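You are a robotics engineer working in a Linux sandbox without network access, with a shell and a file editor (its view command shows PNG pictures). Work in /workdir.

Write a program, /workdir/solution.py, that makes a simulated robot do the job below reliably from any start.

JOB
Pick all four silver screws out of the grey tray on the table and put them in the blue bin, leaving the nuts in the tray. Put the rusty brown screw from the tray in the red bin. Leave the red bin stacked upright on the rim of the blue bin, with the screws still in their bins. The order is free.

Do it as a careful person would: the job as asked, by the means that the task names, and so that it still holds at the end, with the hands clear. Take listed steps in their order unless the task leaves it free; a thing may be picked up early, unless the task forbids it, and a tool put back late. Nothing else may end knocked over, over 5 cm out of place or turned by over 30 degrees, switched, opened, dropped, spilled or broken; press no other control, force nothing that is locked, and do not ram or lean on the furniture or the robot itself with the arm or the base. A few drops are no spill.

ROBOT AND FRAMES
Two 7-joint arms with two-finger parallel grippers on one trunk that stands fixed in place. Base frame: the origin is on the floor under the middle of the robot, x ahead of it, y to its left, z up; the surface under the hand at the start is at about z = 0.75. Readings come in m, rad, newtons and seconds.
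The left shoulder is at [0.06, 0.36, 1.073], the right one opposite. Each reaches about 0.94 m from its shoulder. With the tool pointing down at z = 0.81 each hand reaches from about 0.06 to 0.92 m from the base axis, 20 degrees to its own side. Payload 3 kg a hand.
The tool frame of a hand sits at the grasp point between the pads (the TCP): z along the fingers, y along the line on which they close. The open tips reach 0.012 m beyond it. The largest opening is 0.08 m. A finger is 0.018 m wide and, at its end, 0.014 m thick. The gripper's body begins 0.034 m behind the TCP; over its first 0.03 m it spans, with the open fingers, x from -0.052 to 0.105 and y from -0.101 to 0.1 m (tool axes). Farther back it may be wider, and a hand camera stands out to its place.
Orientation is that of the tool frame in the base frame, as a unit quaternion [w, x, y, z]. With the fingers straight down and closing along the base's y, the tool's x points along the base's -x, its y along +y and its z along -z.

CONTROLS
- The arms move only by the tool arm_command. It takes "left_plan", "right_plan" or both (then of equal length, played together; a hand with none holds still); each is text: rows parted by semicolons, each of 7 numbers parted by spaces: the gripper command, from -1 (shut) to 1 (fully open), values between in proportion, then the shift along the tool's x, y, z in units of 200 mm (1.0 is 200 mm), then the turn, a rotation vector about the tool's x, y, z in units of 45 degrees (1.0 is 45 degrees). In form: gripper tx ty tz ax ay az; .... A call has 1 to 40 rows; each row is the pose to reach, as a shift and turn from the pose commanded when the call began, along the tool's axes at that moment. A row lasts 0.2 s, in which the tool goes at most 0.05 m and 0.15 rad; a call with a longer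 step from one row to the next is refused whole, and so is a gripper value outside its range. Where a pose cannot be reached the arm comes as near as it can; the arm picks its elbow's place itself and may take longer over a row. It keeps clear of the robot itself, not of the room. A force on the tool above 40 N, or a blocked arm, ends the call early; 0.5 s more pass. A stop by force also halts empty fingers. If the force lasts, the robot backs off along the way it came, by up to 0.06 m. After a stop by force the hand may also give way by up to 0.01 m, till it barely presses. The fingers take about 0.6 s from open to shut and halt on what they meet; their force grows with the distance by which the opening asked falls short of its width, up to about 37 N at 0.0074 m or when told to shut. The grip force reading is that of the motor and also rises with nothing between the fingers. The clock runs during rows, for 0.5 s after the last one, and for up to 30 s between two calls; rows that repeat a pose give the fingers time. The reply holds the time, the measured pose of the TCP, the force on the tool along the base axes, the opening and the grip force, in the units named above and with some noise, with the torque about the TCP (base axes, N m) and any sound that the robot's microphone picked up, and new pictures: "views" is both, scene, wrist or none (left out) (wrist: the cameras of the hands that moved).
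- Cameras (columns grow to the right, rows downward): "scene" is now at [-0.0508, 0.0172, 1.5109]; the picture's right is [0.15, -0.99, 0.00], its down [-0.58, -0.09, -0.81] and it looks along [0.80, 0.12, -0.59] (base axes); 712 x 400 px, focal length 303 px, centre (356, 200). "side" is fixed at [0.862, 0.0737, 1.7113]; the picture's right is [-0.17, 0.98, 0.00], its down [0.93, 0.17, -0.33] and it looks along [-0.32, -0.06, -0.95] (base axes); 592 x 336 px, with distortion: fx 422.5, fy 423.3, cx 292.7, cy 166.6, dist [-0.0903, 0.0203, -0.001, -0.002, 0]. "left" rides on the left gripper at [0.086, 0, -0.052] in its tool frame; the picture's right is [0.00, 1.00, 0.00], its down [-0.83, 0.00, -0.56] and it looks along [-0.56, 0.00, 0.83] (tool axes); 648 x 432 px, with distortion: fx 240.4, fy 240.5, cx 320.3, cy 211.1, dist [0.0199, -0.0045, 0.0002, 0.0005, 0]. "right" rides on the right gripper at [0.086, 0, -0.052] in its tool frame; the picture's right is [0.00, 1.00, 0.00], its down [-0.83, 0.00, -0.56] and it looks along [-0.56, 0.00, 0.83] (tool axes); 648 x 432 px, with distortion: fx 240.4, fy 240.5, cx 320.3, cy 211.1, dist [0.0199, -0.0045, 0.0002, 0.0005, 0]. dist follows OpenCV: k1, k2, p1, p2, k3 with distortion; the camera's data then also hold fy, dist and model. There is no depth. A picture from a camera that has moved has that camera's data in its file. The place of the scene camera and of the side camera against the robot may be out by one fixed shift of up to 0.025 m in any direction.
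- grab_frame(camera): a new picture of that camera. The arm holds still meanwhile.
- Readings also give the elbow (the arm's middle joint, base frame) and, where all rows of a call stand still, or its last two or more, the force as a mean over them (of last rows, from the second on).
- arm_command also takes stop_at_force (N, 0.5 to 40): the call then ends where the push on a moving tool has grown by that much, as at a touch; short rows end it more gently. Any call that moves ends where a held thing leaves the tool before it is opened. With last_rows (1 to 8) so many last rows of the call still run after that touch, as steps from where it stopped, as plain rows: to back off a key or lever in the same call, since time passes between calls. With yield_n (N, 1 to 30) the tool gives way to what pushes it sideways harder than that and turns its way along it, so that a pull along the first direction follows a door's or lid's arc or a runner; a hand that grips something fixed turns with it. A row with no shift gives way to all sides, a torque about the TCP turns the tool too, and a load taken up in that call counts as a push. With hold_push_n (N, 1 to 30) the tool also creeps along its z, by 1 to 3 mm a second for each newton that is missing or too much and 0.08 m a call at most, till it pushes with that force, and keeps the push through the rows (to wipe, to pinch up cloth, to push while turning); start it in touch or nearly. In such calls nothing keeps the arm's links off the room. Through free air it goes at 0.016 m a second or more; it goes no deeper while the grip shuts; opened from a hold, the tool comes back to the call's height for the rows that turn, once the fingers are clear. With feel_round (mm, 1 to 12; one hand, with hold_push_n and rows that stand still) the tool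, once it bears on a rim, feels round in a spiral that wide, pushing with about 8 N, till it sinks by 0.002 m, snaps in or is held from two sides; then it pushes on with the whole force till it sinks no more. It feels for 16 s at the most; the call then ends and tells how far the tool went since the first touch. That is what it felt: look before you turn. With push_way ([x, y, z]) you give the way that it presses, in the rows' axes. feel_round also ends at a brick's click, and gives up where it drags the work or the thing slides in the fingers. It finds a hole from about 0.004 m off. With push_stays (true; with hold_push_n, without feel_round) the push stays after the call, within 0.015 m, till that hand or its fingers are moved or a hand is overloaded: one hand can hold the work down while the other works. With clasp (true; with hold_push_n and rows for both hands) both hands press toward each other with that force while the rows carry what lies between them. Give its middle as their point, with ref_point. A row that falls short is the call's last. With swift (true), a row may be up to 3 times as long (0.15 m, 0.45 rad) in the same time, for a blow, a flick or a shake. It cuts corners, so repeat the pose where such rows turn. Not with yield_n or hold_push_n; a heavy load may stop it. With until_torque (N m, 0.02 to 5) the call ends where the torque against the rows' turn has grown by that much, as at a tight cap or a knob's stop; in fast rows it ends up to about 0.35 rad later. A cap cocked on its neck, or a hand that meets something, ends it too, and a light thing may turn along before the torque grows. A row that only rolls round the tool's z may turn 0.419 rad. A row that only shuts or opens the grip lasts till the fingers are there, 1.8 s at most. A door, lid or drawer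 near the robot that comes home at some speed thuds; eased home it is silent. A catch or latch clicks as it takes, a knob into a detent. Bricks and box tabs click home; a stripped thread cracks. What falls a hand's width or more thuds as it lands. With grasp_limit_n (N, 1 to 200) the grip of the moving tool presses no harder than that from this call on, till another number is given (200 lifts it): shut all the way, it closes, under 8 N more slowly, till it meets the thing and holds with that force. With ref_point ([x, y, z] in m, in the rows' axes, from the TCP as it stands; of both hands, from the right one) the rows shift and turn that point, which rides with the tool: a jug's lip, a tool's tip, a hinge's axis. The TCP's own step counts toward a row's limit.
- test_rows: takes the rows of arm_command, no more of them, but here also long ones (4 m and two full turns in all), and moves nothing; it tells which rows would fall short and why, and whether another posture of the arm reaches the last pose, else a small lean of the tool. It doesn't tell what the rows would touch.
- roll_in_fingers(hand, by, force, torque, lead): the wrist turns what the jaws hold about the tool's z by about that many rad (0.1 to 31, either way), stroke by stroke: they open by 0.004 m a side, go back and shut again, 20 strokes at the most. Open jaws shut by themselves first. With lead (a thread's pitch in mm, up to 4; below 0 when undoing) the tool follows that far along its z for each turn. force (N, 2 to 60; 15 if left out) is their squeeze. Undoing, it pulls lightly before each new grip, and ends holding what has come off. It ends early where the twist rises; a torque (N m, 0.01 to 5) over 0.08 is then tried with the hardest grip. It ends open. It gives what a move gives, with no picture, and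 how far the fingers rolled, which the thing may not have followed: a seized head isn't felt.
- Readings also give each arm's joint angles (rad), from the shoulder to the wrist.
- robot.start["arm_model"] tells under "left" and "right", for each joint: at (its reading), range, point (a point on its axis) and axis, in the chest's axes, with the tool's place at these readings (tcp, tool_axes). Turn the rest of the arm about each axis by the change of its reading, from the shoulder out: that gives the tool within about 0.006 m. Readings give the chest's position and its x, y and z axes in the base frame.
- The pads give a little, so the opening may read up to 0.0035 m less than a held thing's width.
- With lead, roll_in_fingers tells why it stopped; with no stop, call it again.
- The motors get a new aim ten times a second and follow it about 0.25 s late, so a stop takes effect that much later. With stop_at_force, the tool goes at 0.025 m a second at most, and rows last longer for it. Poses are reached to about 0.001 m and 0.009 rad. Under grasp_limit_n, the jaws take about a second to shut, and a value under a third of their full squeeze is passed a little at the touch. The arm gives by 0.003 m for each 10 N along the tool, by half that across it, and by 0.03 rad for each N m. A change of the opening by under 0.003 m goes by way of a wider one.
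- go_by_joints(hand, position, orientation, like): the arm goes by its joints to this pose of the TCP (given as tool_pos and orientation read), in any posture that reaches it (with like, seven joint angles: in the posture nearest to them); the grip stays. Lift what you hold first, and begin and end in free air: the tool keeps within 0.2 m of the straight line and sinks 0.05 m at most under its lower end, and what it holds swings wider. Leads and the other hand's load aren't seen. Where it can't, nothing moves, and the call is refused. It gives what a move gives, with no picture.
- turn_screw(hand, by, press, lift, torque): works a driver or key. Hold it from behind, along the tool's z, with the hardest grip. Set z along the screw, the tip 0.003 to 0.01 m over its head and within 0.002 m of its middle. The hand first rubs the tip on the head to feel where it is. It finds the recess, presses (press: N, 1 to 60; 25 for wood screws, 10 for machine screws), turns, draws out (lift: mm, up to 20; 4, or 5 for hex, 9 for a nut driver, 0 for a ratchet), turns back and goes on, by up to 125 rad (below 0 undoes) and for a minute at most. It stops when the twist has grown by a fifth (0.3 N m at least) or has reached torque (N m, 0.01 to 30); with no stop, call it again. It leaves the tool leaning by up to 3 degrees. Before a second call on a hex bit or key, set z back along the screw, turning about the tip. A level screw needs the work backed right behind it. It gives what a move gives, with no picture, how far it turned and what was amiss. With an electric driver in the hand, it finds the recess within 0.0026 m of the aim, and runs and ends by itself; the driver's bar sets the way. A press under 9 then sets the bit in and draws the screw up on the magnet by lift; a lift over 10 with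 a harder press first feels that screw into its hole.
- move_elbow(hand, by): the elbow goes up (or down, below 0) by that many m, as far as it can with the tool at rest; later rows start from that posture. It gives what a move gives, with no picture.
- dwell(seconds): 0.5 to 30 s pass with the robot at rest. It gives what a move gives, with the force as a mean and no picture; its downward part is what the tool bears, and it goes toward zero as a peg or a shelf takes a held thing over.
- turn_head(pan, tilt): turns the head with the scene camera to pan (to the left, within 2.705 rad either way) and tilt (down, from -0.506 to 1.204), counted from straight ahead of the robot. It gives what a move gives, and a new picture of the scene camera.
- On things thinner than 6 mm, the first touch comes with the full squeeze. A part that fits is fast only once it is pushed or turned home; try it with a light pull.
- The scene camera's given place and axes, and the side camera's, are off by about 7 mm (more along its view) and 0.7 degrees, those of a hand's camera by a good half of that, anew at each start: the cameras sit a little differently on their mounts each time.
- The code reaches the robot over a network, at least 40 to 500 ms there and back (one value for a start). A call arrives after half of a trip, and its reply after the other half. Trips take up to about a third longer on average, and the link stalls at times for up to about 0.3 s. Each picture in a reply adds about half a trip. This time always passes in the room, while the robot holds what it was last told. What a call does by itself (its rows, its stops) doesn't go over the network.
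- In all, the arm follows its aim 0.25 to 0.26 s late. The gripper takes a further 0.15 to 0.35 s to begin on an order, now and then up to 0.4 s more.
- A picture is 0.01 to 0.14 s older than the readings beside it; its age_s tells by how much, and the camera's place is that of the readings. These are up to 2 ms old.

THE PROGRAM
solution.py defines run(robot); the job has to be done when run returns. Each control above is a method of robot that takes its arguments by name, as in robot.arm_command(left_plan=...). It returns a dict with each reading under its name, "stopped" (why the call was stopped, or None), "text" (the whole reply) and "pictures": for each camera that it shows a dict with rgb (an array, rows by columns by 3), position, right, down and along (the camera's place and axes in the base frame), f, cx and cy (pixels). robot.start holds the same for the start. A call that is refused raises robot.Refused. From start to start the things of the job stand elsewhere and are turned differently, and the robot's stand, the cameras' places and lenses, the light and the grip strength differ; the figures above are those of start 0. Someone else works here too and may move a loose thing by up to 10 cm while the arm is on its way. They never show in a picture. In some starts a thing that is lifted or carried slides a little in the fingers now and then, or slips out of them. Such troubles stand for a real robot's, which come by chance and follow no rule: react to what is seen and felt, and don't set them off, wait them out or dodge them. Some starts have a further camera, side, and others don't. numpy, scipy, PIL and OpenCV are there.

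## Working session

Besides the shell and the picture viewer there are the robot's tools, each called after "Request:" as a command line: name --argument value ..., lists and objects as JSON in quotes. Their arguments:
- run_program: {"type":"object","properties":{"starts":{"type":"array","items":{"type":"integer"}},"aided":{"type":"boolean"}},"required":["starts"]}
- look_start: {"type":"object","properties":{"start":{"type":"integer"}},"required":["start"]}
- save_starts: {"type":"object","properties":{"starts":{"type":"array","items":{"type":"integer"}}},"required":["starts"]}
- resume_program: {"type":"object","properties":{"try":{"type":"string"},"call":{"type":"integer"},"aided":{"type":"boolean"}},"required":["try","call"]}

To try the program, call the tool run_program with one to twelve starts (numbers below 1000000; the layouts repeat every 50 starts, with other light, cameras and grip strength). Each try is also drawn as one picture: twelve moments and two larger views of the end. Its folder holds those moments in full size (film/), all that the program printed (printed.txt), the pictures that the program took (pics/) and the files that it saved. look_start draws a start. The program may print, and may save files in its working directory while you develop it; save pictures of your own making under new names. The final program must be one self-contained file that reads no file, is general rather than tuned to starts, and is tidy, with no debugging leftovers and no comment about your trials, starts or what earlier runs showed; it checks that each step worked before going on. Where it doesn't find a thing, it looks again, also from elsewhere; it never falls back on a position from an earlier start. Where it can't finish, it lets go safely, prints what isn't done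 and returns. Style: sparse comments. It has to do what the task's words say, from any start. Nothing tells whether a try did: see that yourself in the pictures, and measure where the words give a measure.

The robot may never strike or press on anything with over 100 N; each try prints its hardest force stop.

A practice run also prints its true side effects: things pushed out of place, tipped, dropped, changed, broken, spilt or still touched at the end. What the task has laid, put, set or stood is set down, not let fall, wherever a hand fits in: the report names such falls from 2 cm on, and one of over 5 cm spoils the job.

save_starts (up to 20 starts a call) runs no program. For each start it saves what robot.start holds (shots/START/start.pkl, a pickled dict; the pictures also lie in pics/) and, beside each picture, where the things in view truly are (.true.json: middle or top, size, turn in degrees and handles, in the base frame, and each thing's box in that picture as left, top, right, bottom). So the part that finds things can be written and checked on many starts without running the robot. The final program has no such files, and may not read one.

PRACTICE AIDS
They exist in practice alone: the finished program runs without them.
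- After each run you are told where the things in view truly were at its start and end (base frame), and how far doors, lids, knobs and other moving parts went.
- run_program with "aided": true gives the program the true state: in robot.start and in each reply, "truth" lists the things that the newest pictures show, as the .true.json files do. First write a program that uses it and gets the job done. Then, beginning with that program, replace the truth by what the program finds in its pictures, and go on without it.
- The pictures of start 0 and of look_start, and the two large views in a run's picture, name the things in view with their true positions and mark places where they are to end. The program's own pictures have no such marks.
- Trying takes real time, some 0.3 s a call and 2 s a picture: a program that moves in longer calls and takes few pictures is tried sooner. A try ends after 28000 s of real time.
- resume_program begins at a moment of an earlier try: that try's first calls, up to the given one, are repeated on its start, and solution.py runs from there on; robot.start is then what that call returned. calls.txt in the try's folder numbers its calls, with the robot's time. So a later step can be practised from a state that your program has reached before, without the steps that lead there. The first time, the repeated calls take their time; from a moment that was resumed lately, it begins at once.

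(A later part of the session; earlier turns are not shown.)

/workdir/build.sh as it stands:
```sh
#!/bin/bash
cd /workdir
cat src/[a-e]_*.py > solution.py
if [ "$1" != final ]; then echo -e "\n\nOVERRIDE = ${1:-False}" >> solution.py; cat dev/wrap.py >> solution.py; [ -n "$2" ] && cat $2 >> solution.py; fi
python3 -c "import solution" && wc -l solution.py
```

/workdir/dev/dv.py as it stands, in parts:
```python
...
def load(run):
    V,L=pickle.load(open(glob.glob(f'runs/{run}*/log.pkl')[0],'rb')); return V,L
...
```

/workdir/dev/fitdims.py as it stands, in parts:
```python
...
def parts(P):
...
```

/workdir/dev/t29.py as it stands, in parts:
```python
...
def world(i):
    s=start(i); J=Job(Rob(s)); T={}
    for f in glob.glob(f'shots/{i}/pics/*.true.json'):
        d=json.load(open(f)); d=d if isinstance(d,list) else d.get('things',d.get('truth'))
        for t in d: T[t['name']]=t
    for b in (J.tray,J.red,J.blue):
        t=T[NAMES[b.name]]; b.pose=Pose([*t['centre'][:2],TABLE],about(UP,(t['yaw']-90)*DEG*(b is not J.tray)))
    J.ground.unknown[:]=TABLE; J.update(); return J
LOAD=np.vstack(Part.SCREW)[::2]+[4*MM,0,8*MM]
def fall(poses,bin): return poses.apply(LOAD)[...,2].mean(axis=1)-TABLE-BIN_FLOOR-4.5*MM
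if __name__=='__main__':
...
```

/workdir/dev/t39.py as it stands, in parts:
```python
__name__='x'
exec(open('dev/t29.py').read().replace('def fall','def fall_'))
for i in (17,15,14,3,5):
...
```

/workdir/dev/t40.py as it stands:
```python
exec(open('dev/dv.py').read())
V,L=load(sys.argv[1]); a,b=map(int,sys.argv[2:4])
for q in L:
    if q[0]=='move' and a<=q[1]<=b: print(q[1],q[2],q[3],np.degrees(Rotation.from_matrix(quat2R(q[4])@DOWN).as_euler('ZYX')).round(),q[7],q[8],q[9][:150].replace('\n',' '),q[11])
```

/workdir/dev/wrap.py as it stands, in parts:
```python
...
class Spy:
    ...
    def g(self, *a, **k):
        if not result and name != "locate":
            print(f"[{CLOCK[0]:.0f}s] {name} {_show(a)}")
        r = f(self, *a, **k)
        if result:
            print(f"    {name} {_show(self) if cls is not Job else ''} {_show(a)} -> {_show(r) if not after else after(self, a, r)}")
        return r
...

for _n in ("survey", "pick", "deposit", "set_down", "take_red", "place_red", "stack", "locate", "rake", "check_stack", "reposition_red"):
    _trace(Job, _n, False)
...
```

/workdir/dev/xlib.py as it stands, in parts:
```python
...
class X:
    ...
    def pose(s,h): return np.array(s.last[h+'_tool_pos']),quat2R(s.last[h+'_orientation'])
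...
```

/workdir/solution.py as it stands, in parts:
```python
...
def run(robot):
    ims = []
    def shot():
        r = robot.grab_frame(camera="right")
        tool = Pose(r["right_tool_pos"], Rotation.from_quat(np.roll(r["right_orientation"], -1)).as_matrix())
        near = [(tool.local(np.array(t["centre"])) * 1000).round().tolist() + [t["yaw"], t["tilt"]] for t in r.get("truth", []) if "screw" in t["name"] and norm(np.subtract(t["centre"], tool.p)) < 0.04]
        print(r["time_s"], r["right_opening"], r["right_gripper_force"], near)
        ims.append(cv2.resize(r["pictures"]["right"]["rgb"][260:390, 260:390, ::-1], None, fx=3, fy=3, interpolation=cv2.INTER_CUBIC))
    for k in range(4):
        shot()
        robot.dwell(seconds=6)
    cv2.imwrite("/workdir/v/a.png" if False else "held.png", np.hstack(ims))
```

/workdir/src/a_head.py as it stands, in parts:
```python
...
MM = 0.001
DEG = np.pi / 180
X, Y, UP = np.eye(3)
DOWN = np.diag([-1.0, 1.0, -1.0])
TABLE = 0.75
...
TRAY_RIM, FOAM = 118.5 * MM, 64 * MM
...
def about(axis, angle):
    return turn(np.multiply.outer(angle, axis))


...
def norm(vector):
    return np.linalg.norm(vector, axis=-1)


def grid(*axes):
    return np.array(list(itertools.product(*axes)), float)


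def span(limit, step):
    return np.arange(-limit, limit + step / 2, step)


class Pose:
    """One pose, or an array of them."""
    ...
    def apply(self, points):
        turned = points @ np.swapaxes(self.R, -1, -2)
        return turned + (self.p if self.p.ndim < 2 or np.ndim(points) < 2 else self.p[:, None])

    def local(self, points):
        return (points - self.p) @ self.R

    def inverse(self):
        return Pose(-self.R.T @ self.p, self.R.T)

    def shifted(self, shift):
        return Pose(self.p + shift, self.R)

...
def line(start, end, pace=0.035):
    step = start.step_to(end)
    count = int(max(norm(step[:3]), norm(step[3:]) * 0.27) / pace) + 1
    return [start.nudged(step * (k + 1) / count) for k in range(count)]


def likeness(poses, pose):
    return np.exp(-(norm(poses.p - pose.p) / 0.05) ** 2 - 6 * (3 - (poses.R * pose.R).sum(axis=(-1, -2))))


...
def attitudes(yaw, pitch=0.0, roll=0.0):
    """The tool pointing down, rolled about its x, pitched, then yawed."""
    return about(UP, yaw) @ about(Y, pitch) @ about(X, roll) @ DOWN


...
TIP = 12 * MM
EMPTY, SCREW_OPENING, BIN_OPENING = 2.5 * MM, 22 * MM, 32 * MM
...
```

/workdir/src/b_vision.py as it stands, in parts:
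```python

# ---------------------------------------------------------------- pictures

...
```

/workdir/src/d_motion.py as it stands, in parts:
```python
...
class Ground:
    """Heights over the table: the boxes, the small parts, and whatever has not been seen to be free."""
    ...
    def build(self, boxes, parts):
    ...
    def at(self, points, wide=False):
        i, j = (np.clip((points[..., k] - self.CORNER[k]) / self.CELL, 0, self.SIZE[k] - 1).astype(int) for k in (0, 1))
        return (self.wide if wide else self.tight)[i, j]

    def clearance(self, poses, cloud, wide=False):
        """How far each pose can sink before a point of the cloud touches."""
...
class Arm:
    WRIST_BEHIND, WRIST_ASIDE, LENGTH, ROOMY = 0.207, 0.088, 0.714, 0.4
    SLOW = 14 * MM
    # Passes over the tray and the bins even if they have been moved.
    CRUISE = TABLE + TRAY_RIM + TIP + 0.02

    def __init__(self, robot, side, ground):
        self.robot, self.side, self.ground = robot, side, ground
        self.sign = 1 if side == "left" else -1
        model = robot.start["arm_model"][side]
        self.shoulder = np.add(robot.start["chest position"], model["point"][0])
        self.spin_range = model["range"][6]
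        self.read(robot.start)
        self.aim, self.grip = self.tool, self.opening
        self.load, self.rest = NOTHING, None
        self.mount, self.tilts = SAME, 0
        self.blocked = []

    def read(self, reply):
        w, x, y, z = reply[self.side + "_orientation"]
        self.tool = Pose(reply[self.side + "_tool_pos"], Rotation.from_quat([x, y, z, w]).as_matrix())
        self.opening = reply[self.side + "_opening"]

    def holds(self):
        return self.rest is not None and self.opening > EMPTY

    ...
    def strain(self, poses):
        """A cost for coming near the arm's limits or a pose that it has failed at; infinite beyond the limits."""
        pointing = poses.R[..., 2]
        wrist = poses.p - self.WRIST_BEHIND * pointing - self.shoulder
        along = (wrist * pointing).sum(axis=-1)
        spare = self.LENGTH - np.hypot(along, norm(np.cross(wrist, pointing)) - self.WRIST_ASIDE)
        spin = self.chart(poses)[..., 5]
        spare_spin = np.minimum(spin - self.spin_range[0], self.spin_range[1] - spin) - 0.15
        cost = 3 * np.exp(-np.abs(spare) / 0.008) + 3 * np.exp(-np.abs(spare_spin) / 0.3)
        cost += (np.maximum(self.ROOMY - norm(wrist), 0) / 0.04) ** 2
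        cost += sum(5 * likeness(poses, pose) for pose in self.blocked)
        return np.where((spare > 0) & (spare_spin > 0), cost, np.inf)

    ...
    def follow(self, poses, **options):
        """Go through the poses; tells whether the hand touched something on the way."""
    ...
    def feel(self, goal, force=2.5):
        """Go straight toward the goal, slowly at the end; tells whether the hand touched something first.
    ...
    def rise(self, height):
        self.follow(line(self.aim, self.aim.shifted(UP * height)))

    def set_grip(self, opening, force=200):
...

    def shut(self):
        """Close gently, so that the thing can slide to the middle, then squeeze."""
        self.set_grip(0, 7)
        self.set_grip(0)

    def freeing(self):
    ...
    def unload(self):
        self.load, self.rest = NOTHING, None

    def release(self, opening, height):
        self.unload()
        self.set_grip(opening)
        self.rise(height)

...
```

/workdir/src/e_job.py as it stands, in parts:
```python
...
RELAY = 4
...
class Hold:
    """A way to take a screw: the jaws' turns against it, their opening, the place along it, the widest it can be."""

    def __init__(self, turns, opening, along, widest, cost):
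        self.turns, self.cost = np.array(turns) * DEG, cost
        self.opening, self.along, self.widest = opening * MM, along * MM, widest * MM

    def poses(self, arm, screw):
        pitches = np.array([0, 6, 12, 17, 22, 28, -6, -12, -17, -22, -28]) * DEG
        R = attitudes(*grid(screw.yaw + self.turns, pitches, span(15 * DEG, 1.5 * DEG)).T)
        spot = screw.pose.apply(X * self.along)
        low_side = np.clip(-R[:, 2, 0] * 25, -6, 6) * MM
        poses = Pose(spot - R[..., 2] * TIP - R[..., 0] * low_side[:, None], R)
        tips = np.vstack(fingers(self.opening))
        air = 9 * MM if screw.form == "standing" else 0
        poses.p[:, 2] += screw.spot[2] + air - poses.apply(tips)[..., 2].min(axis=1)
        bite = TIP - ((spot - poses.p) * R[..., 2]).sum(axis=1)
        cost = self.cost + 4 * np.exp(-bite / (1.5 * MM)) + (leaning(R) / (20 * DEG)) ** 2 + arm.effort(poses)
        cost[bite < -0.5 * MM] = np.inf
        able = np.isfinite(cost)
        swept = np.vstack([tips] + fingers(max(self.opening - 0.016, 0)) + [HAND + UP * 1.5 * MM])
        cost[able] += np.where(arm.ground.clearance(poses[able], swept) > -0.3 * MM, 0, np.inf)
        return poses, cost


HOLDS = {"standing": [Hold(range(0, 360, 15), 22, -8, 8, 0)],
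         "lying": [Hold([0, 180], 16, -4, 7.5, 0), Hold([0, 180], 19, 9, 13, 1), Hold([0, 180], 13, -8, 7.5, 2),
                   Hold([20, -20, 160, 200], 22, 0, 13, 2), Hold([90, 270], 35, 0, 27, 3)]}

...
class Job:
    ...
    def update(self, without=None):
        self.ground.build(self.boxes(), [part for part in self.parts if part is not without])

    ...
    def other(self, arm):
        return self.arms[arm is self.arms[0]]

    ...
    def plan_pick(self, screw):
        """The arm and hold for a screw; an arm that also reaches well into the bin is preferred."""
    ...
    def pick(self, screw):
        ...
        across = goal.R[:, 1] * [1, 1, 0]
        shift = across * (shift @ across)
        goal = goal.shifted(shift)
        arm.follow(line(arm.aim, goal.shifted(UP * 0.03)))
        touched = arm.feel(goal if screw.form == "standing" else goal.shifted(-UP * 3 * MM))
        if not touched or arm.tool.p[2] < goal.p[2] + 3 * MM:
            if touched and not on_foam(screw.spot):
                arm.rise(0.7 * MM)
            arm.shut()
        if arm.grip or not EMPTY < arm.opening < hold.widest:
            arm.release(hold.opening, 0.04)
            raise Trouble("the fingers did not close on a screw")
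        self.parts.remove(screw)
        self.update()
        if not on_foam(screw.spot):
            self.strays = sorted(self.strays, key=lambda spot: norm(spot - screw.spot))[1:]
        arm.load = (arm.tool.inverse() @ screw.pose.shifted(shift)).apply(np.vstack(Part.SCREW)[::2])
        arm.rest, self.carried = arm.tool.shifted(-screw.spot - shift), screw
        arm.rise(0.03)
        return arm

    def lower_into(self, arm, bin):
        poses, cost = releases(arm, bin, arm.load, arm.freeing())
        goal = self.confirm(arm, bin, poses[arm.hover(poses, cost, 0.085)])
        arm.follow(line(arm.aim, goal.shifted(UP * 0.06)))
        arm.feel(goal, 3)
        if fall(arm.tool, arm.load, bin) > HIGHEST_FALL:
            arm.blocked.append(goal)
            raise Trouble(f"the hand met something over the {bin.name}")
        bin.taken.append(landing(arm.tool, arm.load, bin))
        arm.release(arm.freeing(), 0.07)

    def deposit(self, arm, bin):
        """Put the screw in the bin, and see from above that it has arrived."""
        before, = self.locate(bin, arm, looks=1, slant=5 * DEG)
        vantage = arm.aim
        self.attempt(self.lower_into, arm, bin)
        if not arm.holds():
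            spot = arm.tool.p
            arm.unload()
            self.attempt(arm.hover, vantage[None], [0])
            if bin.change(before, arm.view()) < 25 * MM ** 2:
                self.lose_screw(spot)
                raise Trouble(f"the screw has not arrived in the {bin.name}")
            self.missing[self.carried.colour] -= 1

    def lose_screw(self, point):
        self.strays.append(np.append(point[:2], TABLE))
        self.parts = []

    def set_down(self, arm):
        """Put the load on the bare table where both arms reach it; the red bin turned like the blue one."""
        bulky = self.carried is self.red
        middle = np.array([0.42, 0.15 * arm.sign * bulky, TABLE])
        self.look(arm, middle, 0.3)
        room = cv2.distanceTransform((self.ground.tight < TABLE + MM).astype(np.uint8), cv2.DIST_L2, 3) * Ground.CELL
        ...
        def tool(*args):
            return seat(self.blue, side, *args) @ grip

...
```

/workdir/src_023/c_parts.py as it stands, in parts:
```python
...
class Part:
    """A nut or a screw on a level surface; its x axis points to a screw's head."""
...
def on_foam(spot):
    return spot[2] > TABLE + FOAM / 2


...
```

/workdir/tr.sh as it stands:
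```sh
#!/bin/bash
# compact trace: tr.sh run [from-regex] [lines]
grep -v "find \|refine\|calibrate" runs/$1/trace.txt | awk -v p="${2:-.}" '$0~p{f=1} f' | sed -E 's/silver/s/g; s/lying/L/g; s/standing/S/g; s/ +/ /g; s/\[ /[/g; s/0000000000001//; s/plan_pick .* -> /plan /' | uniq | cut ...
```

```bash
cd /workdir; cat > dev/x5.py <<'E'


def run(robot):
    ims = []
    start = dict(robot.start)
    G = Ground(); G.unknown[:] = TABLE; G.build([], [])
    class R:
        def __getattr__(s, n): return getattr(robot, n)
    r = R(); r.start = dict(pickle.load(open("/workdir/shots/29/start.pkl", "rb")) if False else start)
    if "arm_model" not in r.start:
        r.start["arm_model"] = {"right": {"point": [[0.06, -0.36, 0]], "range": [[-3, 3]] * 7}}
    arm = Arm(r, "right", G); arm.grip = 0
    def shot():
        d = robot.dwell(seconds=0.5); arm.read(d)
        f = robot.grab_frame(camera="right")
        near = [(arm.tool.local(np.array(t["centre"])) * 1000).round().tolist() + [t["yaw"], t["tilt"]] for t in f.get("truth", []) if "screw" in t["name"] and norm(np.subtract(t["centre"], arm.tool.p)) < 0.04]
        print(d["time_s"], arm.tool.p, d["right_opening"], d["right_gripper_force"], near)
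        ims.append(cv2.resize(f["pictures"]["right"]["rgb"][250:390, 260:390, ::-1], None, fx=2, fy=2, interpolation=cv2.INTER_CUBIC))
    shot()
    robot.dwell(seconds=15)
    shot()
    a = Pose([0.7, -0.09, 0.93], arm.aim.R)
    try:
        arm.follow(line(arm.aim, arm.aim.shifted(UP * 0.07)))
        for k in range(4):
            arm.follow(line(arm.aim, a) + line(a, Pose([0.5, 0.1, 0.93], attitudes(-60 * DEG, 15 * DEG))))
            shot()
            arm.follow(line(arm.aim, a))
    except Trouble as t:
        print(t)
    cv2.imwrite("held.png", np.hstack(ims))
E
./build.sh False dev/x5.py
```

```text
1603 solution.py
```

Request:
resume_program --try "031_start29" --call 101 --aided true

```text
start 29: the program ran to its end; ended at 233 s after 19 calls; force stops 0; side effects: screw was dropped, not set down; button head screw was let fall 10 cm into its place; picture: runs/033_start29/film.png
truly, at the start (base frame, m): button head screw middle [0.75, 0.027, 0.826], turned -90.0 degrees; blue parts bin middle [0.543, 0.356, 0.787], turned -34.0 degrees; button head screw middle [0.738, -0.093, 0.819], turned -90.0 degrees; button head screw middle [0.81, -0.093, 0.826], turned -90.0 degrees; button head screw middle [0.858, -0.093, 0.819], turned -90.0 degrees; rusty screw middle [0.738, -0.033, 0.819], turned -90.0 degrees; red parts bin middle [0.422, 0.042, 0.787], turned -10.0 degrees; blue bin's stacking rim top [0.544, 0.357, 0.819], turned -34.0 degrees; grey tray middle [0.8, -0.033, 0.809], turned -90.0 degrees; pick-up magnet middle [0.63, 0.51, 0.783], turned -90.0 degrees; foam insert middle [0.8, -0.033, 0.784], turned -90.0 degrees; hex nut middle [0.835, -0.02, 0.817], turned -71.0 degrees; hex nut middle [0.826,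 -0.001, 0.817], turned -105.0 degrees; hex nut middle [0.852, -0.018, 0.817], turned -48.0 degrees; hex nut middle [0.857, -0.007, 0.817], turned -85.0 degrees
truly, at the end (base frame, m): button head screw middle [0.75, 0.026, 0.826], turned -90.0 degrees; blue parts bin middle [0.543, 0.356, 0.787], turned -34.0 degrees; button head screw middle [0.558, 0.335, 0.757], turned -155.0 degrees; button head screw middle [0.81, -0.094, 0.826], turned -90.0 degrees; button head screw middle [0.663, -0.042, 0.819], turned -90.0 degrees; rusty screw middle [0.738, -0.034, 0.819], turned -90.0 degrees; red parts bin middle [0.422, 0.042, 0.787], turned -10.0 degrees; blue bin's stacking rim top [0.544, 0.357, 0.819], turned -34.0 degrees; grey tray middle [0.8, -0.033, 0.809], turned -90.0 degrees; foam insert middle [0.8, -0.034, 0.784], turned -90.0 degrees; hex nut middle [0.826, -0.002, 0.817], turned -105.0 degrees; hex nut middle [0.835, -0.02, 0.817], turned -71.0 degrees; hex nut middle [0.852, -0.019, 0.817], turned -48.0 degrees; hex nut middle [0.848, 0.023, 0.817], turned -62.0 degrees; hex nut middle [0.857, -0.008, 0.817], turned -85.0 degrees; hex nut middle [0.855, 0.039, 0.817], turned -39.0 degrees
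191.2 [ 0.8682 -0.0917  0.8631] 0.0101 29.0 [[14.0, -0.0, 10.0, -89.0, 100]]
208.2 [ 0.8683 -0.0917  0.8631] 0.0101 29.6 [[14.0, -0.0, 10.0, -90.0, 100]]
214.4 [0.5009 0.0994 0.931 ] 0.0101 29.2 [[15.0, -0.0, 11.0, -156.0, 65]]
221.2 [0.5012 0.0972 0.9305] 0.0101 29.4 [[14.0, 0.0, 12.0, -156.0, 65]]
228.1 [0.4989 0.1001 0.9301] 0.0101 28.9 [[15.0, -0.0, 11.0, -156.0, 64]]
      SHORT [0.5  0.1  0.93] yaw 120.0 p/r -15.0/0.0 err [-176.5084   54.4311  -48.02     64.2726 -471.1143 -703.5024] ()
the right arm did not get to its goal
```

```bash
cd /workdir; cat > dev/x5.py <<'E'


def run(robot):
    G = Ground(); G.unknown[:] = TABLE; G.build([], [])
    class R:
        def __getattr__(s, n): return getattr(robot, n)
    r = R(); r.start = dict(robot.start)
    side = "left" if robot.start["left_opening"] < 0.012 else "right"
    r.start.setdefault("arm_model", {side: {"point": [[0.06, -0.36, 0]], "range": [[-3, 3]] * 7}})
    arm = Arm(r, side, G); arm.grip = 0
    print(side, arm.opening)
    a = arm.aim.shifted(UP * 0.07)
    b = Pose([0.55, 0.1 * arm.sign, 0.95], about(UP, 0.6) @ a.R)
    try:
        arm.follow(line(arm.aim, a))
        for k in range(20):
            arm.follow(line(arm.aim, b) + line(b, a))
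            print(k, arm.opening, end="; ")
            if arm.opening < 0.002:
                break
    except Trouble as t:
        print(k, t, arm.opening)
E
./build.sh False dev/x5.py; python3 dev/t40.py 031_start29 50 72 | cut -c1-90; python3 dev/t40.py 030_start17 176 184 | cut -c1-90
```

```text
1594 solution.py
51 left [0.7437, -0.0952, 0.9065] [-15. -15.   0.] 0.08 [0.0, 0.0, -0.5]  None
55 left [0.7135, -0.0929, 0.8857] [-180.   15.    0.] 0.08 [-0.9, -0.2, -0.6]  None
59 left [0.7488, -0.0922, 0.8901] [-179.   12.    8.] 0.0189 [-0.1, 0.4, 0.0]  None
61 left [0.7494, -0.0912, 0.8605] [180.  12.   7.] 0.0189 [0.1, 0.3, -0.2]  None
62 left [0.7497, -0.0906, 0.8311] [180.  12.   7.] 0.0189 [0.3, 0.2, -0.1]  stopped in row
63 left [0.7498, -0.0906, 0.8314] [180.  12.   7.] 0.01 [0.0, -0.3, 0.6]  None
64 left [0.7498, -0.0906, 0.8314] [180.  12.   7.] 0.0098 [0.1, 0.1, -0.3]  None
65 left [0.7496, -0.0902, 0.8623] [180.  12.   7.] 0.0098 [0.6, -0.6, 0.6]  None
68 left [0.5135, 0.3265, 0.9362] [-135.   -0.    0.] 0.0098 [0.7, -0.7, -0.3]  None
72 left [0.5289, 0.3386, 0.8628] [-34. -10.   8.] 0.0098 [-0.9, 0.7, -0.6]  None
176 right [0.8646, -0.1602, 0.8637] [ -0. -17.  -9.] 0.019 [-0.8, 0.3, 0.6]  None
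177 right [0.8641, -0.1594, 0.8318] [  0. -17.  -9.] 0.0189 [0.2, -0.1, 0.7]  stopped in r
178 right [0.864, -0.1593, 0.8318] [  0. -17.  -9.] 0.0107 [0.3, 0.3, 0.5]  None
179 right [0.864, -0.1593, 0.8318] [  0. -17.  -9.] 0.01 [0.0, -0.9, 0.4]  None
180 right [0.8646, -0.1595, 0.8624] [  0. -17.  -9.] 0.01 [0.3, -1.3, 0.0]  None
183 right [0.6269, 0.1577, 0.9384] [ 0. -0. -0.] 0.01 [0.5, 0.1, 0.8]  None
```

```bash
cd /workdir; python3 dev/t40.py 031_start29 135 165 | cut -c1-90 | grep -B1 -A1 " 0.005"
```

```text
146 right [0.8118, -0.0933, 0.8351] [15. -6. -1.] 0.0215 [-0.6, -0.6, -0.5]  None
147 right [0.8117, -0.0931, 0.8354] [15. -6. -1.] 0.0056 [-0.3, -0.5, 0.1]  None
148 right [0.8117, -0.0931, 0.8353] [15. -6. -1.] 0.0051 [-0.4, -0.7, 0.3]  None
149 right [0.8122, -0.0925, 0.8666] [15. -6. -1.] 0.0051 [-0.8, 1.0, -0.8]  None
152 right [0.5188, 0.3033, 0.914] [174.  13.  -5.] 0.0051 [-0.3, 0.1, -1.0]  None
153 right [0.466, 0.3349, 0.9209] [-165.   15.   -0.] 0.0051 [0.3, -0.2, -0.1]  None
157 right [0.5254, 0.337, 0.8663] [146. -10. -16.] 0.0051 [-1.0, 0.4, -1.6]  None
159 right [0.5241, 0.3386, 0.8427] [146. -10. -16.] 0.0051 [0.8, 1.0, 0.9]  None
160 right [0.5229, 0.3396, 0.7833] [146. -10. -16.] 0.0051 [0.5, -0.9, 0.1]  None
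161 right [0.523, 0.3393, 0.7828] [146. -10. -16.] 0.0221 [-0.5, 0.4, 0.0]  None
```

Request:
resume_program --try "030_start17" --call 180

```text
start 17: the program ran to its end; ended at 311 s after 6 calls; force stops 0; side effects: screw was dropped, not set down; button head screw was let fall 10 cm into its place; picture: runs/034_start17/film.png
truly, at the start (base frame, m): button head screw middle [0.745, -0.04, 0.826], turned -90.0 degrees; blue parts bin middle [0.583, 0.16, 0.787], turned -157.0 degrees; button head screw middle [0.733, -0.16, 0.819], turned -90.0 degrees; button head screw middle [0.805, -0.16, 0.826], turned -90.0 degrees; button head screw middle [0.853, -0.16, 0.819], turned -90.0 degrees; rusty screw middle [0.733, -0.1, 0.819], turned -90.0 degrees; red parts bin middle [0.324, -0.019, 0.787], turned 174.0 degrees; blue bin's stacking rim top [0.583, 0.159, 0.819], turned -157.0 degrees; grey tray middle [0.795, -0.1, 0.809], turned -90.0 degrees; foam insert middle [0.795, -0.1, 0.784], turned -90.0 degrees; hex nut middle [0.83, -0.087, 0.817], turned -71.0 degrees; hex nut middle [0.821, -0.068, 0.817], turned -105.0 degrees; hex nut middle [0.847, -0.085, 0.817], turned -48.0 degrees; hex nut middle [0.852, -0.074, 0.817], turned -85.0 degrees; top right small parts cabinet drawer middle [0.893, 0.496, 0.944], slid to 0.0 (shut 0.0, open 0.125); hex nut middle [0.843, -0.043, 0.817], turned -62.0 degrees
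truly, at the end (base frame, m): button head screw middle [0.561, 0.19, 0.789], turned -83.0 degrees; blue parts bin middle [0.583, 0.16, 0.787], turned -157.0 degrees; button head screw middle [0.581, 0.173, 0.757], turned 72.0 degrees; button head screw middle [0.561, 0.19, 0.765], turned -155.0 degrees; button head screw middle [0.789, -0.162, 0.819], turned 109.0 degrees; rusty screw middle [0.734, -0.1, 0.819], turned -90.0 degrees; red parts bin middle [0.324, -0.019, 0.787], turned 174.0 degrees; blue bin's stacking rim top [0.583, 0.159, 0.819], turned -157.0 degrees; hex nut middle [0.83, -0.087, 0.817], turned -71.0 degrees; hex nut middle [0.821, -0.069, 0.817], turned -105.0 degrees; grey tray middle [0.795, -0.1, 0.809], turned -90.0 degrees; hex nut middle [0.847, -0.085, 0.817], turned -48.0 degrees; hex nut middle [0.852, -0.075, 0.817], turned -85.0 degrees; foam insert middle [0.795, -0.101, 0.784], turned -90.0 degrees; hex nut middle [0.843, -0.044, 0.817], turned -62.0 degrees; hex nut middle [0.873, -0.06, 0.817], turned -149.0 degrees
truly, parts that move: top right small parts cabinet drawer slides from 0 (shut) to 125 (open) mm: 0 at the start, 0 to 0 on the way, 0 at the end; scale power key slides from 0 (shut) to 2 (open) mm: -0 at the start, -0 to -0 on the way, -0 at the end; scale tare key slides from 0 (shut) to 2 (open) mm: -0 at the start, -0 to -0 on the way, -0 at the end; gauge lifting knob slides from 0 (shut) to 25 (open) mm: -0 at the start, -0 to -0 on the way, -0 at the end; scale part dial turns from -45 (shut) to 45 (open) degrees: -45 at the start, -45 to -45 on the way, -45 at the end
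right 0.0099
0 0.0099; 1 0.0099; 2 0.0099; 3 0.0099;       SHORT [ 0.8647 -0.1597  0.9322] yaw -180.0 p/r 16.7/-8.6 err [  86.0602   14.0701  -35.1619  -48.485   -25.4219 -165.3383] ()
4 the right arm did not get to its goal 0.0
```

Request:
resume_program --try "031_start29" --call 149

```text
start 29: the program ran to its end; ended at 384 s after 21 calls; force stops 0; side effects: screw is still touched; screw was dropped, not set down; button head screw was let fall 36 cm into its place; picture: runs/035_start29/film.png
truly, at the start (base frame, m): button head screw middle [0.75, 0.027, 0.826], turned -90.0 degrees; blue parts bin middle [0.543, 0.356, 0.787], turned -34.0 degrees; button head screw middle [0.738, -0.093, 0.819], turned -90.0 degrees; button head screw middle [0.81, -0.093, 0.826], turned -90.0 degrees; button head screw middle [0.858, -0.093, 0.819], turned -90.0 degrees; rusty screw middle [0.738, -0.033, 0.819], turned -90.0 degrees; red parts bin middle [0.422, 0.042, 0.787], turned -10.0 degrees; blue bin's stacking rim top [0.544, 0.357, 0.819], turned -34.0 degrees; grey tray middle [0.8, -0.033, 0.809], turned -90.0 degrees; pick-up magnet middle [0.63, 0.51, 0.783], turned -90.0 degrees; foam insert middle [0.8, -0.033, 0.784], turned -90.0 degrees; hex nut middle [0.835, -0.02, 0.817], turned -71.0 degrees; hex nut middle [0.826, -0.001, 0.817], turned -105.0 degrees; hex nut middle [0.852, -0.018, 0.817], turned -48.0 degrees; hex nut middle [0.857, -0.007, 0.817], turned -85.0 degrees
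truly, at the end (base frame, m): button head screw middle [0.75, 0.026, 0.826], turned -90.0 degrees; blue parts bin middle [0.543, 0.356, 0.787], turned -34.0 degrees; button head screw middle [0.558, 0.335, 0.757], turned -155.0 degrees; button head screw middle [0.811, -0.094, 0.918], turned -93.0 degrees; button head screw middle [0.379, -0.479, 0.754], turned 171.0 degrees; rusty screw middle [0.738, -0.034, 0.819], turned -90.0 degrees; red parts bin middle [0.422, 0.042, 0.787], turned -10.0 degrees; blue bin's stacking rim top [0.544, 0.357, 0.819], turned -34.0 degrees; hex nut middle [0.835, -0.02, 0.817], turned -71.0 degrees; hex nut middle [0.852, -0.019, 0.817], turned -48.0 degrees; hex nut middle [0.826, -0.002, 0.817], turned -105.0 degrees; hex nut middle [0.857, -0.008, 0.817], turned -85.0 degrees; grey tray middle [0.8, -0.033, 0.809], turned -90.0 degrees; foam insert middle [0.8, -0.034, 0.784], turned -90.0 degrees; hex nut middle [0.878, 0.007, 0.82], turned -140.0 degrees; hex nut middle [0.848, 0.023, 0.817], turned -62.0 degrees
truly, parts that move: scale part dial turns from -45 (shut) to 45 (open) degrees: -45 at the start, -45 to -45 on the way, -45 at the end
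right 0.0051
0 0.0048; 1 0.0048; 2 0.0048; 3 0.0048; 4 0.0048; 5 0.0048; 6 0.0048; 7 0.0048; 8 0.0046; 9 0.0046; 10 0.0046; 11 0.0046; 12 0.0046; 13 0.0046; 14 0.0046; 15 0.0046; 16 0.0046; 17 0.0046; 18 0.0046; 19 0.0046;
```

Request:
resume_program --try "031_start29" --call 99

```text
start 29: the program ran to its end; ended at 229 s after 9 calls; force stops 0; side effects: screw was dropped, not set down; button head screw was let fall 6 cm into its place; picture: runs/036_start29/film.png
truly, at the start (base frame, m): button head screw middle [0.75, 0.027, 0.826], turned -90.0 degrees; blue parts bin middle [0.543, 0.356, 0.787], turned -34.0 degrees; button head screw middle [0.738, -0.093, 0.819], turned -90.0 degrees; button head screw middle [0.81, -0.093, 0.826], turned -90.0 degrees; button head screw middle [0.858, -0.093, 0.819], turned -90.0 degrees; rusty screw middle [0.738, -0.033, 0.819], turned -90.0 degrees; red parts bin middle [0.422, 0.042, 0.787], turned -10.0 degrees; blue bin's stacking rim top [0.544, 0.357, 0.819], turned -34.0 degrees; grey tray middle [0.8, -0.033, 0.809], turned -90.0 degrees; pick-up magnet middle [0.63, 0.51, 0.783], turned -90.0 degrees; foam insert middle [0.8, -0.033, 0.784], turned -90.0 degrees; hex nut middle [0.835, -0.02, 0.817], turned -71.0 degrees; hex nut middle [0.826, -0.001, 0.817], turned -105.0 degrees; hex nut middle [0.852, -0.018, 0.817], turned -48.0 degrees; hex nut middle [0.857, -0.007, 0.817], turned -85.0 degrees
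truly, at the end (base frame, m): button head screw middle [0.75, 0.026, 0.826], turned -90.0 degrees; blue parts bin middle [0.543, 0.356, 0.787], turned -34.0 degrees; button head screw middle [0.558, 0.335, 0.757], turned -155.0 degrees; button head screw middle [0.81, -0.094, 0.826], turned -90.0 degrees; button head screw middle [0.863, -0.095, 0.819], turned 108.0 degrees; rusty screw middle [0.738, -0.034, 0.819], turned -90.0 degrees; red parts bin middle [0.422, 0.042, 0.787], turned -10.0 degrees; blue bin's stacking rim top [0.544, 0.357, 0.819], turned -34.0 degrees; hex nut middle [0.852, -0.019, 0.817], turned -48.0 degrees; hex nut middle [0.835, -0.02, 0.817], turned -71.0 degrees; hex nut middle [0.857, -0.008, 0.817], turned -85.0 degrees; hex nut middle [0.878, 0.007, 0.82], turned -140.0 degrees; hex nut middle [0.826, -0.002, 0.817], turned -105.0 degrees; hex nut middle [0.912, 0.0, 0.817], turned -90.0 degrees; hex nut middle [0.884, 0.016, 0.817], turned -53.0 degrees; grey tray middle [0.8, -0.033, 0.809], turned -90.0 degrees
truly, parts that move: scale power key slides from 0 (shut) to 2 (open) mm: -0 at the start, -0 to -0 on the way, -0 at the end; top right small parts cabinet drawer slides from 0 (shut) to 125 (open) mm: 0 at the start, 0 to 0 on the way, 0 at the end; middle right small parts cabinet drawer slides from 0 (shut) to 125 (open) mm: 0 at the start, 0 to 0 on the way, 0 at the end; bottom right small parts cabinet drawer slides from 0 (shut) to 125 (open) mm: 0 at the start, 0 to 0 on the way, 0 at the end
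right 0.01
0 0.01; 1 0.01; 2 0.01; 3 0.01; 4 0.01; 5 0.01; 6 0.01;       SHORT [ 0.868  -0.0913  0.9025] yaw 179.9 p/r 22.1/-9.5 err [ 1.8684  0.7098 -1.6689  0.7285 -1.6031  4.0868] ()
7 the right arm did not get to its goal 0.0
```

Request:
resume_program --try "030_start17" --call 178

```text
start 17: the program ran to its end; ended at 382 s after 21 calls; force stops 0; side effects: screw is still touched; picture: runs/037_start17/film.png
truly, at the start (base frame, m): button head screw middle [0.745, -0.04, 0.826], turned -90.0 degrees; blue parts bin middle [0.583, 0.16, 0.787], turned -157.0 degrees; button head screw middle [0.733, -0.16, 0.819], turned -90.0 degrees; button head screw middle [0.805, -0.16, 0.826], turned -90.0 degrees; button head screw middle [0.853, -0.16, 0.819], turned -90.0 degrees; rusty screw middle [0.733, -0.1, 0.819], turned -90.0 degrees; red parts bin middle [0.324, -0.019, 0.787], turned 174.0 degrees; blue bin's stacking rim top [0.583, 0.159, 0.819], turned -157.0 degrees; grey tray middle [0.795, -0.1, 0.809], turned -90.0 degrees; foam insert middle [0.795, -0.1, 0.784], turned -90.0 degrees; hex nut middle [0.83, -0.087, 0.817], turned -71.0 degrees; hex nut middle [0.821, -0.068, 0.817], turned -105.0 degrees; hex nut middle [0.847, -0.085, 0.817], turned -48.0 degrees; hex nut middle [0.852, -0.074, 0.817], turned -85.0 degrees; top right small parts cabinet drawer middle [0.893, 0.496, 0.944], slid to 0.0 (shut 0.0, open 0.125); hex nut middle [0.843, -0.043, 0.817], turned -62.0 degrees
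truly, at the end (base frame, m): button head screw middle [0.561, 0.19, 0.789], turned -83.0 degrees; blue parts bin middle [0.583, 0.16, 0.787], turned -157.0 degrees; button head screw middle [0.581, 0.173, 0.757], turned 72.0 degrees; button head screw middle [0.561, 0.19, 0.765], turned -155.0 degrees; button head screw middle [0.858, -0.163, 0.883], turned -102.0 degrees; rusty screw middle [0.734, -0.1, 0.819], turned -90.0 degrees; red parts bin middle [0.324, -0.019, 0.787], turned 174.0 degrees; blue bin's stacking rim top [0.583, 0.159, 0.819], turned -157.0 degrees; hex nut middle [0.847, -0.085, 0.817], turned -48.0 degrees; hex nut middle [0.83, -0.087, 0.817], turned -71.0 degrees; hex nut middle [0.852, -0.075, 0.817], turned -85.0 degrees; hex nut middle [0.873, -0.06, 0.817], turned -149.0 degrees; hex nut middle [0.821, -0.069, 0.817], turned -105.0 degrees; hex nut middle [0.908, -0.067, 0.817], turned -90.0 degrees; hex nut middle [0.879, -0.051, 0.817], turned -53.0 degrees; grey tray middle [0.795, -0.1, 0.809], turned -90.0 degrees
truly, parts that move: top right small parts cabinet drawer slides from 0 (shut) to 125 (open) mm: 0 at the start, 0 to 0 on the way, 0 at the end; scale power key slides from 0 (shut) to 2 (open) mm: -0 at the start, -0 to -0 on the way, -0 at the end; scale tare key slides from 0 (shut) to 2 (open) mm: -0 at the start, -0 to -0 on the way, -0 at the end; gauge lifting knob slides from 0 (shut) to 25 (open) mm: -0 at the start, -0 to -0 on the way, -0 at the end; scale part dial turns from -45 (shut) to 45 (open) degrees: -45 at the start, -45 to -45 on the way, -45 at the end
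right 0.0106
0 0.0106; 1 0.0106; 2 0.0106; 3 0.0106; 4 0.0106; 5 0.0106; 6 0.0106; 7 0.0106; 8 0.0106; 9 0.0106; 10 0.0106; 11 0.0106; 12 0.0106; 13 0.0106; 14 0.0106; 15 0.0106; 16 0.0106; 17 0.0106; 18 0.0106; 19 0.0106;
```

```bash
cd /workdir; cp -r src src_031; python3 - <<'E'
import sys; sys.path.insert(0,'dev'); from sub import sub
sub('e','''    """A way to take a screw: the jaws' turns against it, their opening, the place along it, the widest it can be."""

    def __init__(self, turns, opening, along, widest, cost):
        self.turns, self.cost = np.array(turns) * DEG, cost
        self.opening, self.along, self.widest = opening * MM, along * MM, widest * MM
''','''    """A way to take a screw: the jaws' turns against it, their opening, the place along it, the widest it can be.

    Only a hold on the shank is firm; squeezed hard at its head, a screw may spring out."""

    def __init__(self, turns, opening, along, widest, cost):
        self.turns, self.cost, self.firm = np.array(turns) * DEG, cost, widest <= 8
        self.opening, self.along, self.widest = opening * MM, along * MM, widest * MM
''')
sub('e','''        spot = screw.pose.apply(X * self.along)
        low_side = np.clip(-R[:, 2, 0] * 25, -6, 6) * MM
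        poses = Pose(spot - R[..., 2] * TIP - R[..., 0] * low_side[:, None], R)
''','''        spot, axis = screw.pose.apply(X * self.along), screw.pose.R[:, 0]
        low_side = R[..., 0] * np.clip(-R[:, 2:, 0] * 25, -6, 6) * MM
        poses = Pose(spot - R[..., 2] * TIP - low_side * (not self.firm), R)
''')
sub('e','''        bite = TIP - ((spot - poses.p) * R[..., 2]).sum(axis=1)
''','''        pinched = spot + np.outer(low_side @ axis, axis) * self.firm
        bite = TIP - ((pinched - poses.p) * R[..., 2]).sum(axis=1)
''')
sub('e','''        cost[bite < -0.5 * MM] = np.inf
''','''        cost[bite < (1.2 if self.firm else -0.5) * MM] = np.inf
''')
sub('e','''[Hold([0, 180], 16, -4, 7.5, 0), Hold([0, 180], 19, 9, 13, 1), Hold([0, 180], 13, -8, 7.5, 2),
                   Hold([20, -20, 160, 200], 22, 0, 13, 2), Hold([90, 270], 35, 0, 27, 3)]}''',
'''[Hold([0, 180], 16, -6, 7.5, 0), Hold([0, 180], 16, -9, 7.5, 1), Hold([0, 180], 19, 9, 13, 4),
                   Hold([20, -20, 160, 200], 22, 0, 13, 6), Hold([90, 270], 35, 0, 27, 6)]}''')
sub('d','''    def shut(self):
        """Close gently, so that the thing can slide to the middle, then squeeze."""
        self.set_grip(0, 7)
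        self.set_grip(0)
''','''    def shut(self, hard=True):
        """Close gently, so that the thing can slide to the middle, then squeeze."""
        self.set_grip(0, 7)
        if hard:
            self.set_grip(0)
''')
sub('d','''        cost += sum(5 * likeness(poses, pose) for pose in self.blocked)
''','''        cost += (np.maximum(-self.sign * poses.p[..., 1] - self.ACROSS, 0) / 0.06) ** 2
        cost += sum(5 * likeness(poses, pose) for pose in self.blocked)
''')
sub('d','''    WRIST_BEHIND, WRIST_ASIDE, LENGTH, ROOMY = 0.207, 0.088, 0.714, 0.4
''','''    WRIST_BEHIND, WRIST_ASIDE, LENGTH, ROOMY, ACROSS = 0.207, 0.088, 0.714, 0.4, 0.28
''')
sub('e','''            arm.shut()
        if arm.grip or not EMPTY''','''            arm.shut(hold.firm)
        if arm.grip or not EMPTY''')
sub('e','''        if not on_foam(screw.spot):
            self.strays = sorted(self.strays, key=lambda spot: norm(spot - screw.spot))[1:]
        arm.load = (arm.tool.inverse() @ screw.pose.shifted(shift)).apply(np.vstack(Part.SCREW)[::2])
        arm.rest, self.carried = arm.tool.shifted(-screw.spot - shift), screw
        arm.rise(0.03)
        return arm
''','''        arm.load = (arm.tool.inverse() @ screw.pose.shifted(shift)).apply(np.vstack(Part.SCREW)[::2])
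        arm.rest, self.carried = arm.tool.shifted(-screw.spot - shift), screw
        if not hold.firm:
            self.move_aside(arm, screw, hold)
        if arm.holds():
            if not on_foam(screw.spot):
                self.strays = sorted(self.strays, key=lambda spot: norm(spot - screw.spot))[1:]
            arm.rise(0.03)
        return arm

    def better_place(self, arm, screw):
        """The held screw at a free spot nearby where it can be taken firmly, and the low way there; or None."""
        options, onward, firm = [], self.onward(self.bins[screw.colour]), HOLDS[screw.form][0]
        patch, cloud = grid(*[span(12 * MM, 12 * MM)] * 2, [0]), arm.cloud()
        for shift in grid(*[span(0.09, 0.015)] * 2, [0]):
            moved = Part(screw.form, screw.yaw, screw.spot + shift, screw.score, screw.colour)
            level = np.abs(self.ground.at(moved.spot + patch, wide=True) - screw.spot[2]).max() < 3 * MM
            way = arm.aim.shifted(np.outer(np.linspace(0, 1, 20), shift))
            way.R = np.tile(way.R, (20, 1, 1))
            gaps = self.ground.clearance(way, cloud)
            if level and gaps[-1] > -3 * MM and gaps.min() > -0.025:
                lift = 5 * MM - min(gaps.min(), 0)
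                cost = min(firm.poses(taker, moved)[1].min() + min(onward[taker], 2 * RELAY) for taker in self.arms)
                cost += arm.strain(way[-1]) + 100 * lift + 5 * norm(shift)
                options.append((cost, moved, way[-1], lift))
        cost, *best = min(options, key=lambda option: option[0], default=[np.inf])
        return best if np.isfinite(cost) else None

    def move_aside(self, arm, screw, hold):
        best = self.better_place(arm, screw)
        if best:
            moved, goal, lift = best
            arm.rise(lift)
            arm.follow(line(arm.aim, goal.shifted(UP * lift), 0.01))
            arm.feel(goal)
            self.parts.append(moved)
            self.update()
            arm.release(hold.opening, 0.04)
''')
E
cat > dev/t41.py <<'E'
__name__='x'
exec(open('dev/t29.py').read().replace('def fall','def fall_'))
def fillup(J):
    c=np.append(J.tray.pose.p[:2],TABLE+FOAM)
    S=[('lying',(-.062,-.06),'silver'),('lying',(.058,-.06),'silver'),('standing',(-.05,.06),'silver'),('standing',(.01,-.06),'silver'),('lying',(-.062,0),'rusty')]
    N=[(.035,.013),(.052,.015),(.026,.032),(.057,.026),(.077,.041),(.048,.057),(.055,.072),(.112,.033),(.084,.049)]
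    J.parts=[Part(f,0,c+[*p,0],.8,k) for f,p,k in S]+[Part('nut',0,c+[*p,0],.8,'silver') for p in N]; J.update(); return c
for i in map(int,sys.argv[1:]):
    try: J=world(i)
    except KeyError: continue
    c=fillup(J); out=[]
    for s in list(J.parts[:5]):
        try: arm,hold=J.plan_pick(s)
        except Trouble: out.append('NONE'); fillup(J); continue
        J.update(without=s); P,cost=hold.poses(arm,s); g=P[cost.argmin()]; e=Rotation.from_matrix(g.R@DOWN).as_euler('ZYX',degrees=True).round()
        on=J.onward(J.bins[s.colour]); t=f"{arm.side[0]}{hold.along*1e3:.0f}({e[1]:.0f},{e[2]:.0f})"+('R' if not on[arm]<on[J.other(arm)]+RELAY else '')
        if not hold.firm:
            keep=arm.aim,arm.grip,arm.opening; arm.aim=arm.tool=g; arm.grip=0; arm.opening=.0106; arm.load=(g.inverse()@s.pose).apply(np.vstack(Part.SCREW)[::2])
            t0=time.time(); b=J.better_place(arm,s); t0=time.time()-t0
            arm.aim,arm.grip,arm.opening=keep; arm.unload()
            if b:
                old=J.parts; J.parts=[p for p in old if p is not s]+[b[0]]; a2,h2=J.plan_pick(b[0]); J.update(without=b[0]); P,cost=h2.poses(a2,b[0]); g=P[cost.argmin()]; J.parts=old
                e=Rotation.from_matrix(g.R@DOWN).as_euler('ZYX',degrees=True).round()
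                t+=f">{((b[0].spot-c)[:2]*1e3).round().tolist()} lift{b[2]*1e3:.0f} {a2.side[0]}{h2.along*1e3:.0f}({e[1]:.0f},{e[2]:.0f}) {t0:.0f}s"
            else: t+='>NOWHERE'
        J.update(); out.append(t)
    print(i,c[:2].round(2),' | '.join(out))
E
time python3 dev/t41.py $(seq 0 29)
```

```text
0 [ 0.75 -0.1 ] l-6(0,-6) | r-6(0,-6) | l-8(0,2) | l-8(-28,0) | l-6(0,0)
1 [ 0.71 -0.05] l-6(0,-6) | l9(-17,-9)>[-2.0, -15.0] lift5 l-6(0,0) 0s | l-8(0,2) | l-8(-6,-4) | l-6(0,0)
2 [ 0.8  -0.23] r-6(0,-6) | r-6(0,-6) | r-8(0,2) | r-8(0,-1) | r-6(0,0)
3 [ 0.83 -0.1 ] r-6(0,-6)R | r9(-28,-12)R>[-2.0, -15.0] lift5 r-6(-6,0) 0s | l-8(-12,3) | r-8(-12,-3)R | l-6(22,0)
4 [ 0.75 -0.08] l-6(0,-6) | r-6(0,-6)R | l-8(0,2) | l-8(-22,-1) | r-6(0,0)
5 [ 0.75 -0.13] l9(-17,-9)>[-17.0, 15.0] lift5 l-6(-12,0) 0s | r-6(0,-6)R | l-8(0,2) | r-8(0,-1)R | r-6(0,0)
6 [0.75 0.04] l-6(0,-6) | l9(-17,-9)>[-2.0, -15.0] lift5 l-6(0,0) 0s | l-8(0,2) | l-8(-6,-1) | r-6(0,0)
7 [ 0.68 -0.05] l-6(0,-6) | l9(-12,-7)>[-2.0, -15.0] lift5 l-6(0,0) 0s | l-8(0,2) | l-8(-6,-1) | r-6(0,0)
8 [0.75 0.1 ] l-6(0,-6) | l-6(0,-6) | l-8(0,2) | l-8(0,-1) | l-6(0,0)
9 [ 0.56 -0.05] r-6(0,-6) | r-6(0,-6) | l-8(0,2) | l-8(0,-1) | r-6(0,0)
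10 [0.75 0.01] l-6(0,-6) | l9(-22,-10)>[-2.0, -0.0] lift5 l-6(0,0) 0s | l-8(0,2) | l-8(-12,-3) | l-6(0,0)
11 [ 0.7 -0.2] r-6(0,-6)R | r-6(0,-6)R | l-8(-6,2) | r-8(0,-1)R | r-6(0,0)
12 [ 0.75 -0.18] r-6(0,-6) | r-6(0,-6) | l-8(-6,2) | r-8(0,-1) | r-6(0,0)
13 [ 0.59 -0.05] l-6(0,-6) | l-6(0,-6) | l-8(0,2) | l-8(0,-1) | r-6(0,0)
14 [ 0.75 -0.16] l9(-22,-10)>[-17.0, 15.0] lift5 l-6(-17,0) 0s | r-6(0,-6)R | l-8(-6,2) | r-8(0,-1)R | r-6(0,0)
15 [ 0.73 -0.05] l-6(0,-6) | r-6(0,-6)R | l-8(0,2) | l-8(-12,-1) | r-6(0,0)
16 [ 0.75 -0.18] r-6(0,-6) | r-6(0,-6) | r-8(0,2) | r-8(0,-1) | r-6(0,0)
17 [ 0.8 -0.1] r-6(0,-6) | r9(-17,-9)>[-2.0, -15.0] lift5 r-6(0,0) 0s | r-8(0,2) | r-8(0,-1) | r-6(0,0)
19 [ 0.75 -0.22] r-6(0,-6)R | r-6(0,-6)R | l-8(-6,11) | r-8(0,-1)R | r-6(0,0)
20 [0.75 0.17] l-6(0,-6) | l-6(0,-6) | l-8(0,2) | l-8(0,-1) | l-6(0,0)
21 [ 0.7  -0.05] l-6(0,-6) | l9(-17,-9)>[-2.0, -15.0] lift5 l-6(0,0) 0s | l-8(0,2) | l-8(-6,-1) | r-6(0,0)
22 [ 0.8  -0.15] r-6(0,-6)R | r9(-12,-7)R>[-2.0, -15.0] lift5 r-6(0,0) 0s | l-8(-12,6) | r-8(0,-1)R | r-6(0,0)
23 [ 0.75 -0.2 ] r-6(0,-6) | r-6(0,-6) | r-8(0,2) | r-8(0,-1) | r-6(0,0)
24 [ 0.75 -0.22] r-6(0,-6) | r-6(0,-6) | l-8(-6,11) | r-8(0,-1) | r-6(0,0)
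25 [ 0.56 -0.1 ] r-6(0,-6) | r-6(0,-6) | r-8(0,2) | r-8(0,-1) | r-6(0,0)
26 [ 0.75 -0.12] l9(-12,-7)>[-17.0, 15.0] lift5 l-6(-12,0) 0s | r-6(0,-6)R | l-8(0,2) | l-8(-28,-1) | r-6(0,0)
27 [0.75 0.12] l-6(0,-6) | l-6(0,-6) | l-8(0,2) | l-8(0,-1) | l-6(0,0)
28 [0.75 0.03] l-6(0,-6) | l9(-17,-9)>[-2.0, -15.0] lift5 l-6(0,0) 0s | l-8(0,2) | l-8(-6,-3) | r-6(0,0)
29 [ 0.8  -0.03] l-6(0,-6) | r9(-22,-10)R>[-17.0, 15.0] lift5 l-6(-12,0) 0s | l-8(0,2) | l-8(-28,-1) | r-6(0,0)
real	1m57.347s
user	1m56.496s
sys	0m0.894s
```

```bash
cd /workdir; sed -i 's/"rake", "check_stack"/"move_aside", "check_stack"/' dev/wrap.py; ./build.sh False; ./tr.sh 031_start29 "no screw lies" 40 | grep -v "learn_tilt\|nuts 0 | $" | head -24
```

```text
1609 solution.py
no screw lies where one was seen
[411s] survey (s)
 scan (v40, v41, v42) nuts 9 | L/rusty/0@[0.738 -0.034]:0.88 err 0.7
no s screw is in sight
[466s] survey (s)
 scan (v45, v46, v47) nuts 9 | L/rusty/0@[0.737 -0.034]:0.88 err 0.7
no s screw is in sight
[513s] survey (s)
 scan (v50, v51, v52) nuts 7 | L/rusty/0@[0.738 -0.034]:0.86 err 0.6 | S/s/0@[0.825 -0.003]:0.48 FALSE
 scan (v53, v54) nuts 0 | L/s/160@[0.448 0.125]:0.59 FALSE
[566s] pick (L/s/160@[0.448 0.125]:0.59)
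no hand can take hold of the screw
[566s] survey (s)
 scan (v55, v56, v57) nuts 9 | L/rusty/0@[0.738 -0.034]:0.89 err 0.7
no s screw is in sight
[617s] survey (s)
 scan (v60, v61, v62) nuts 9 | L/rusty/0@[0.738 -0.034]:0.86 err 0.6
no s screw is in sight
[668s] survey (s)
 scan (v65, v66, v67) nuts 9 | L/rusty/0@[0.738 -0.034]:0.88 err 0.8
 scan (v68, v69) nuts 1 | L/s/160@[0.447 0.125]:0.60 FALSE
[719s] pick (L/s/160@[0.447 0.125]:0.60)
no hand can take hold of the screw
[719s] survey (s)
```

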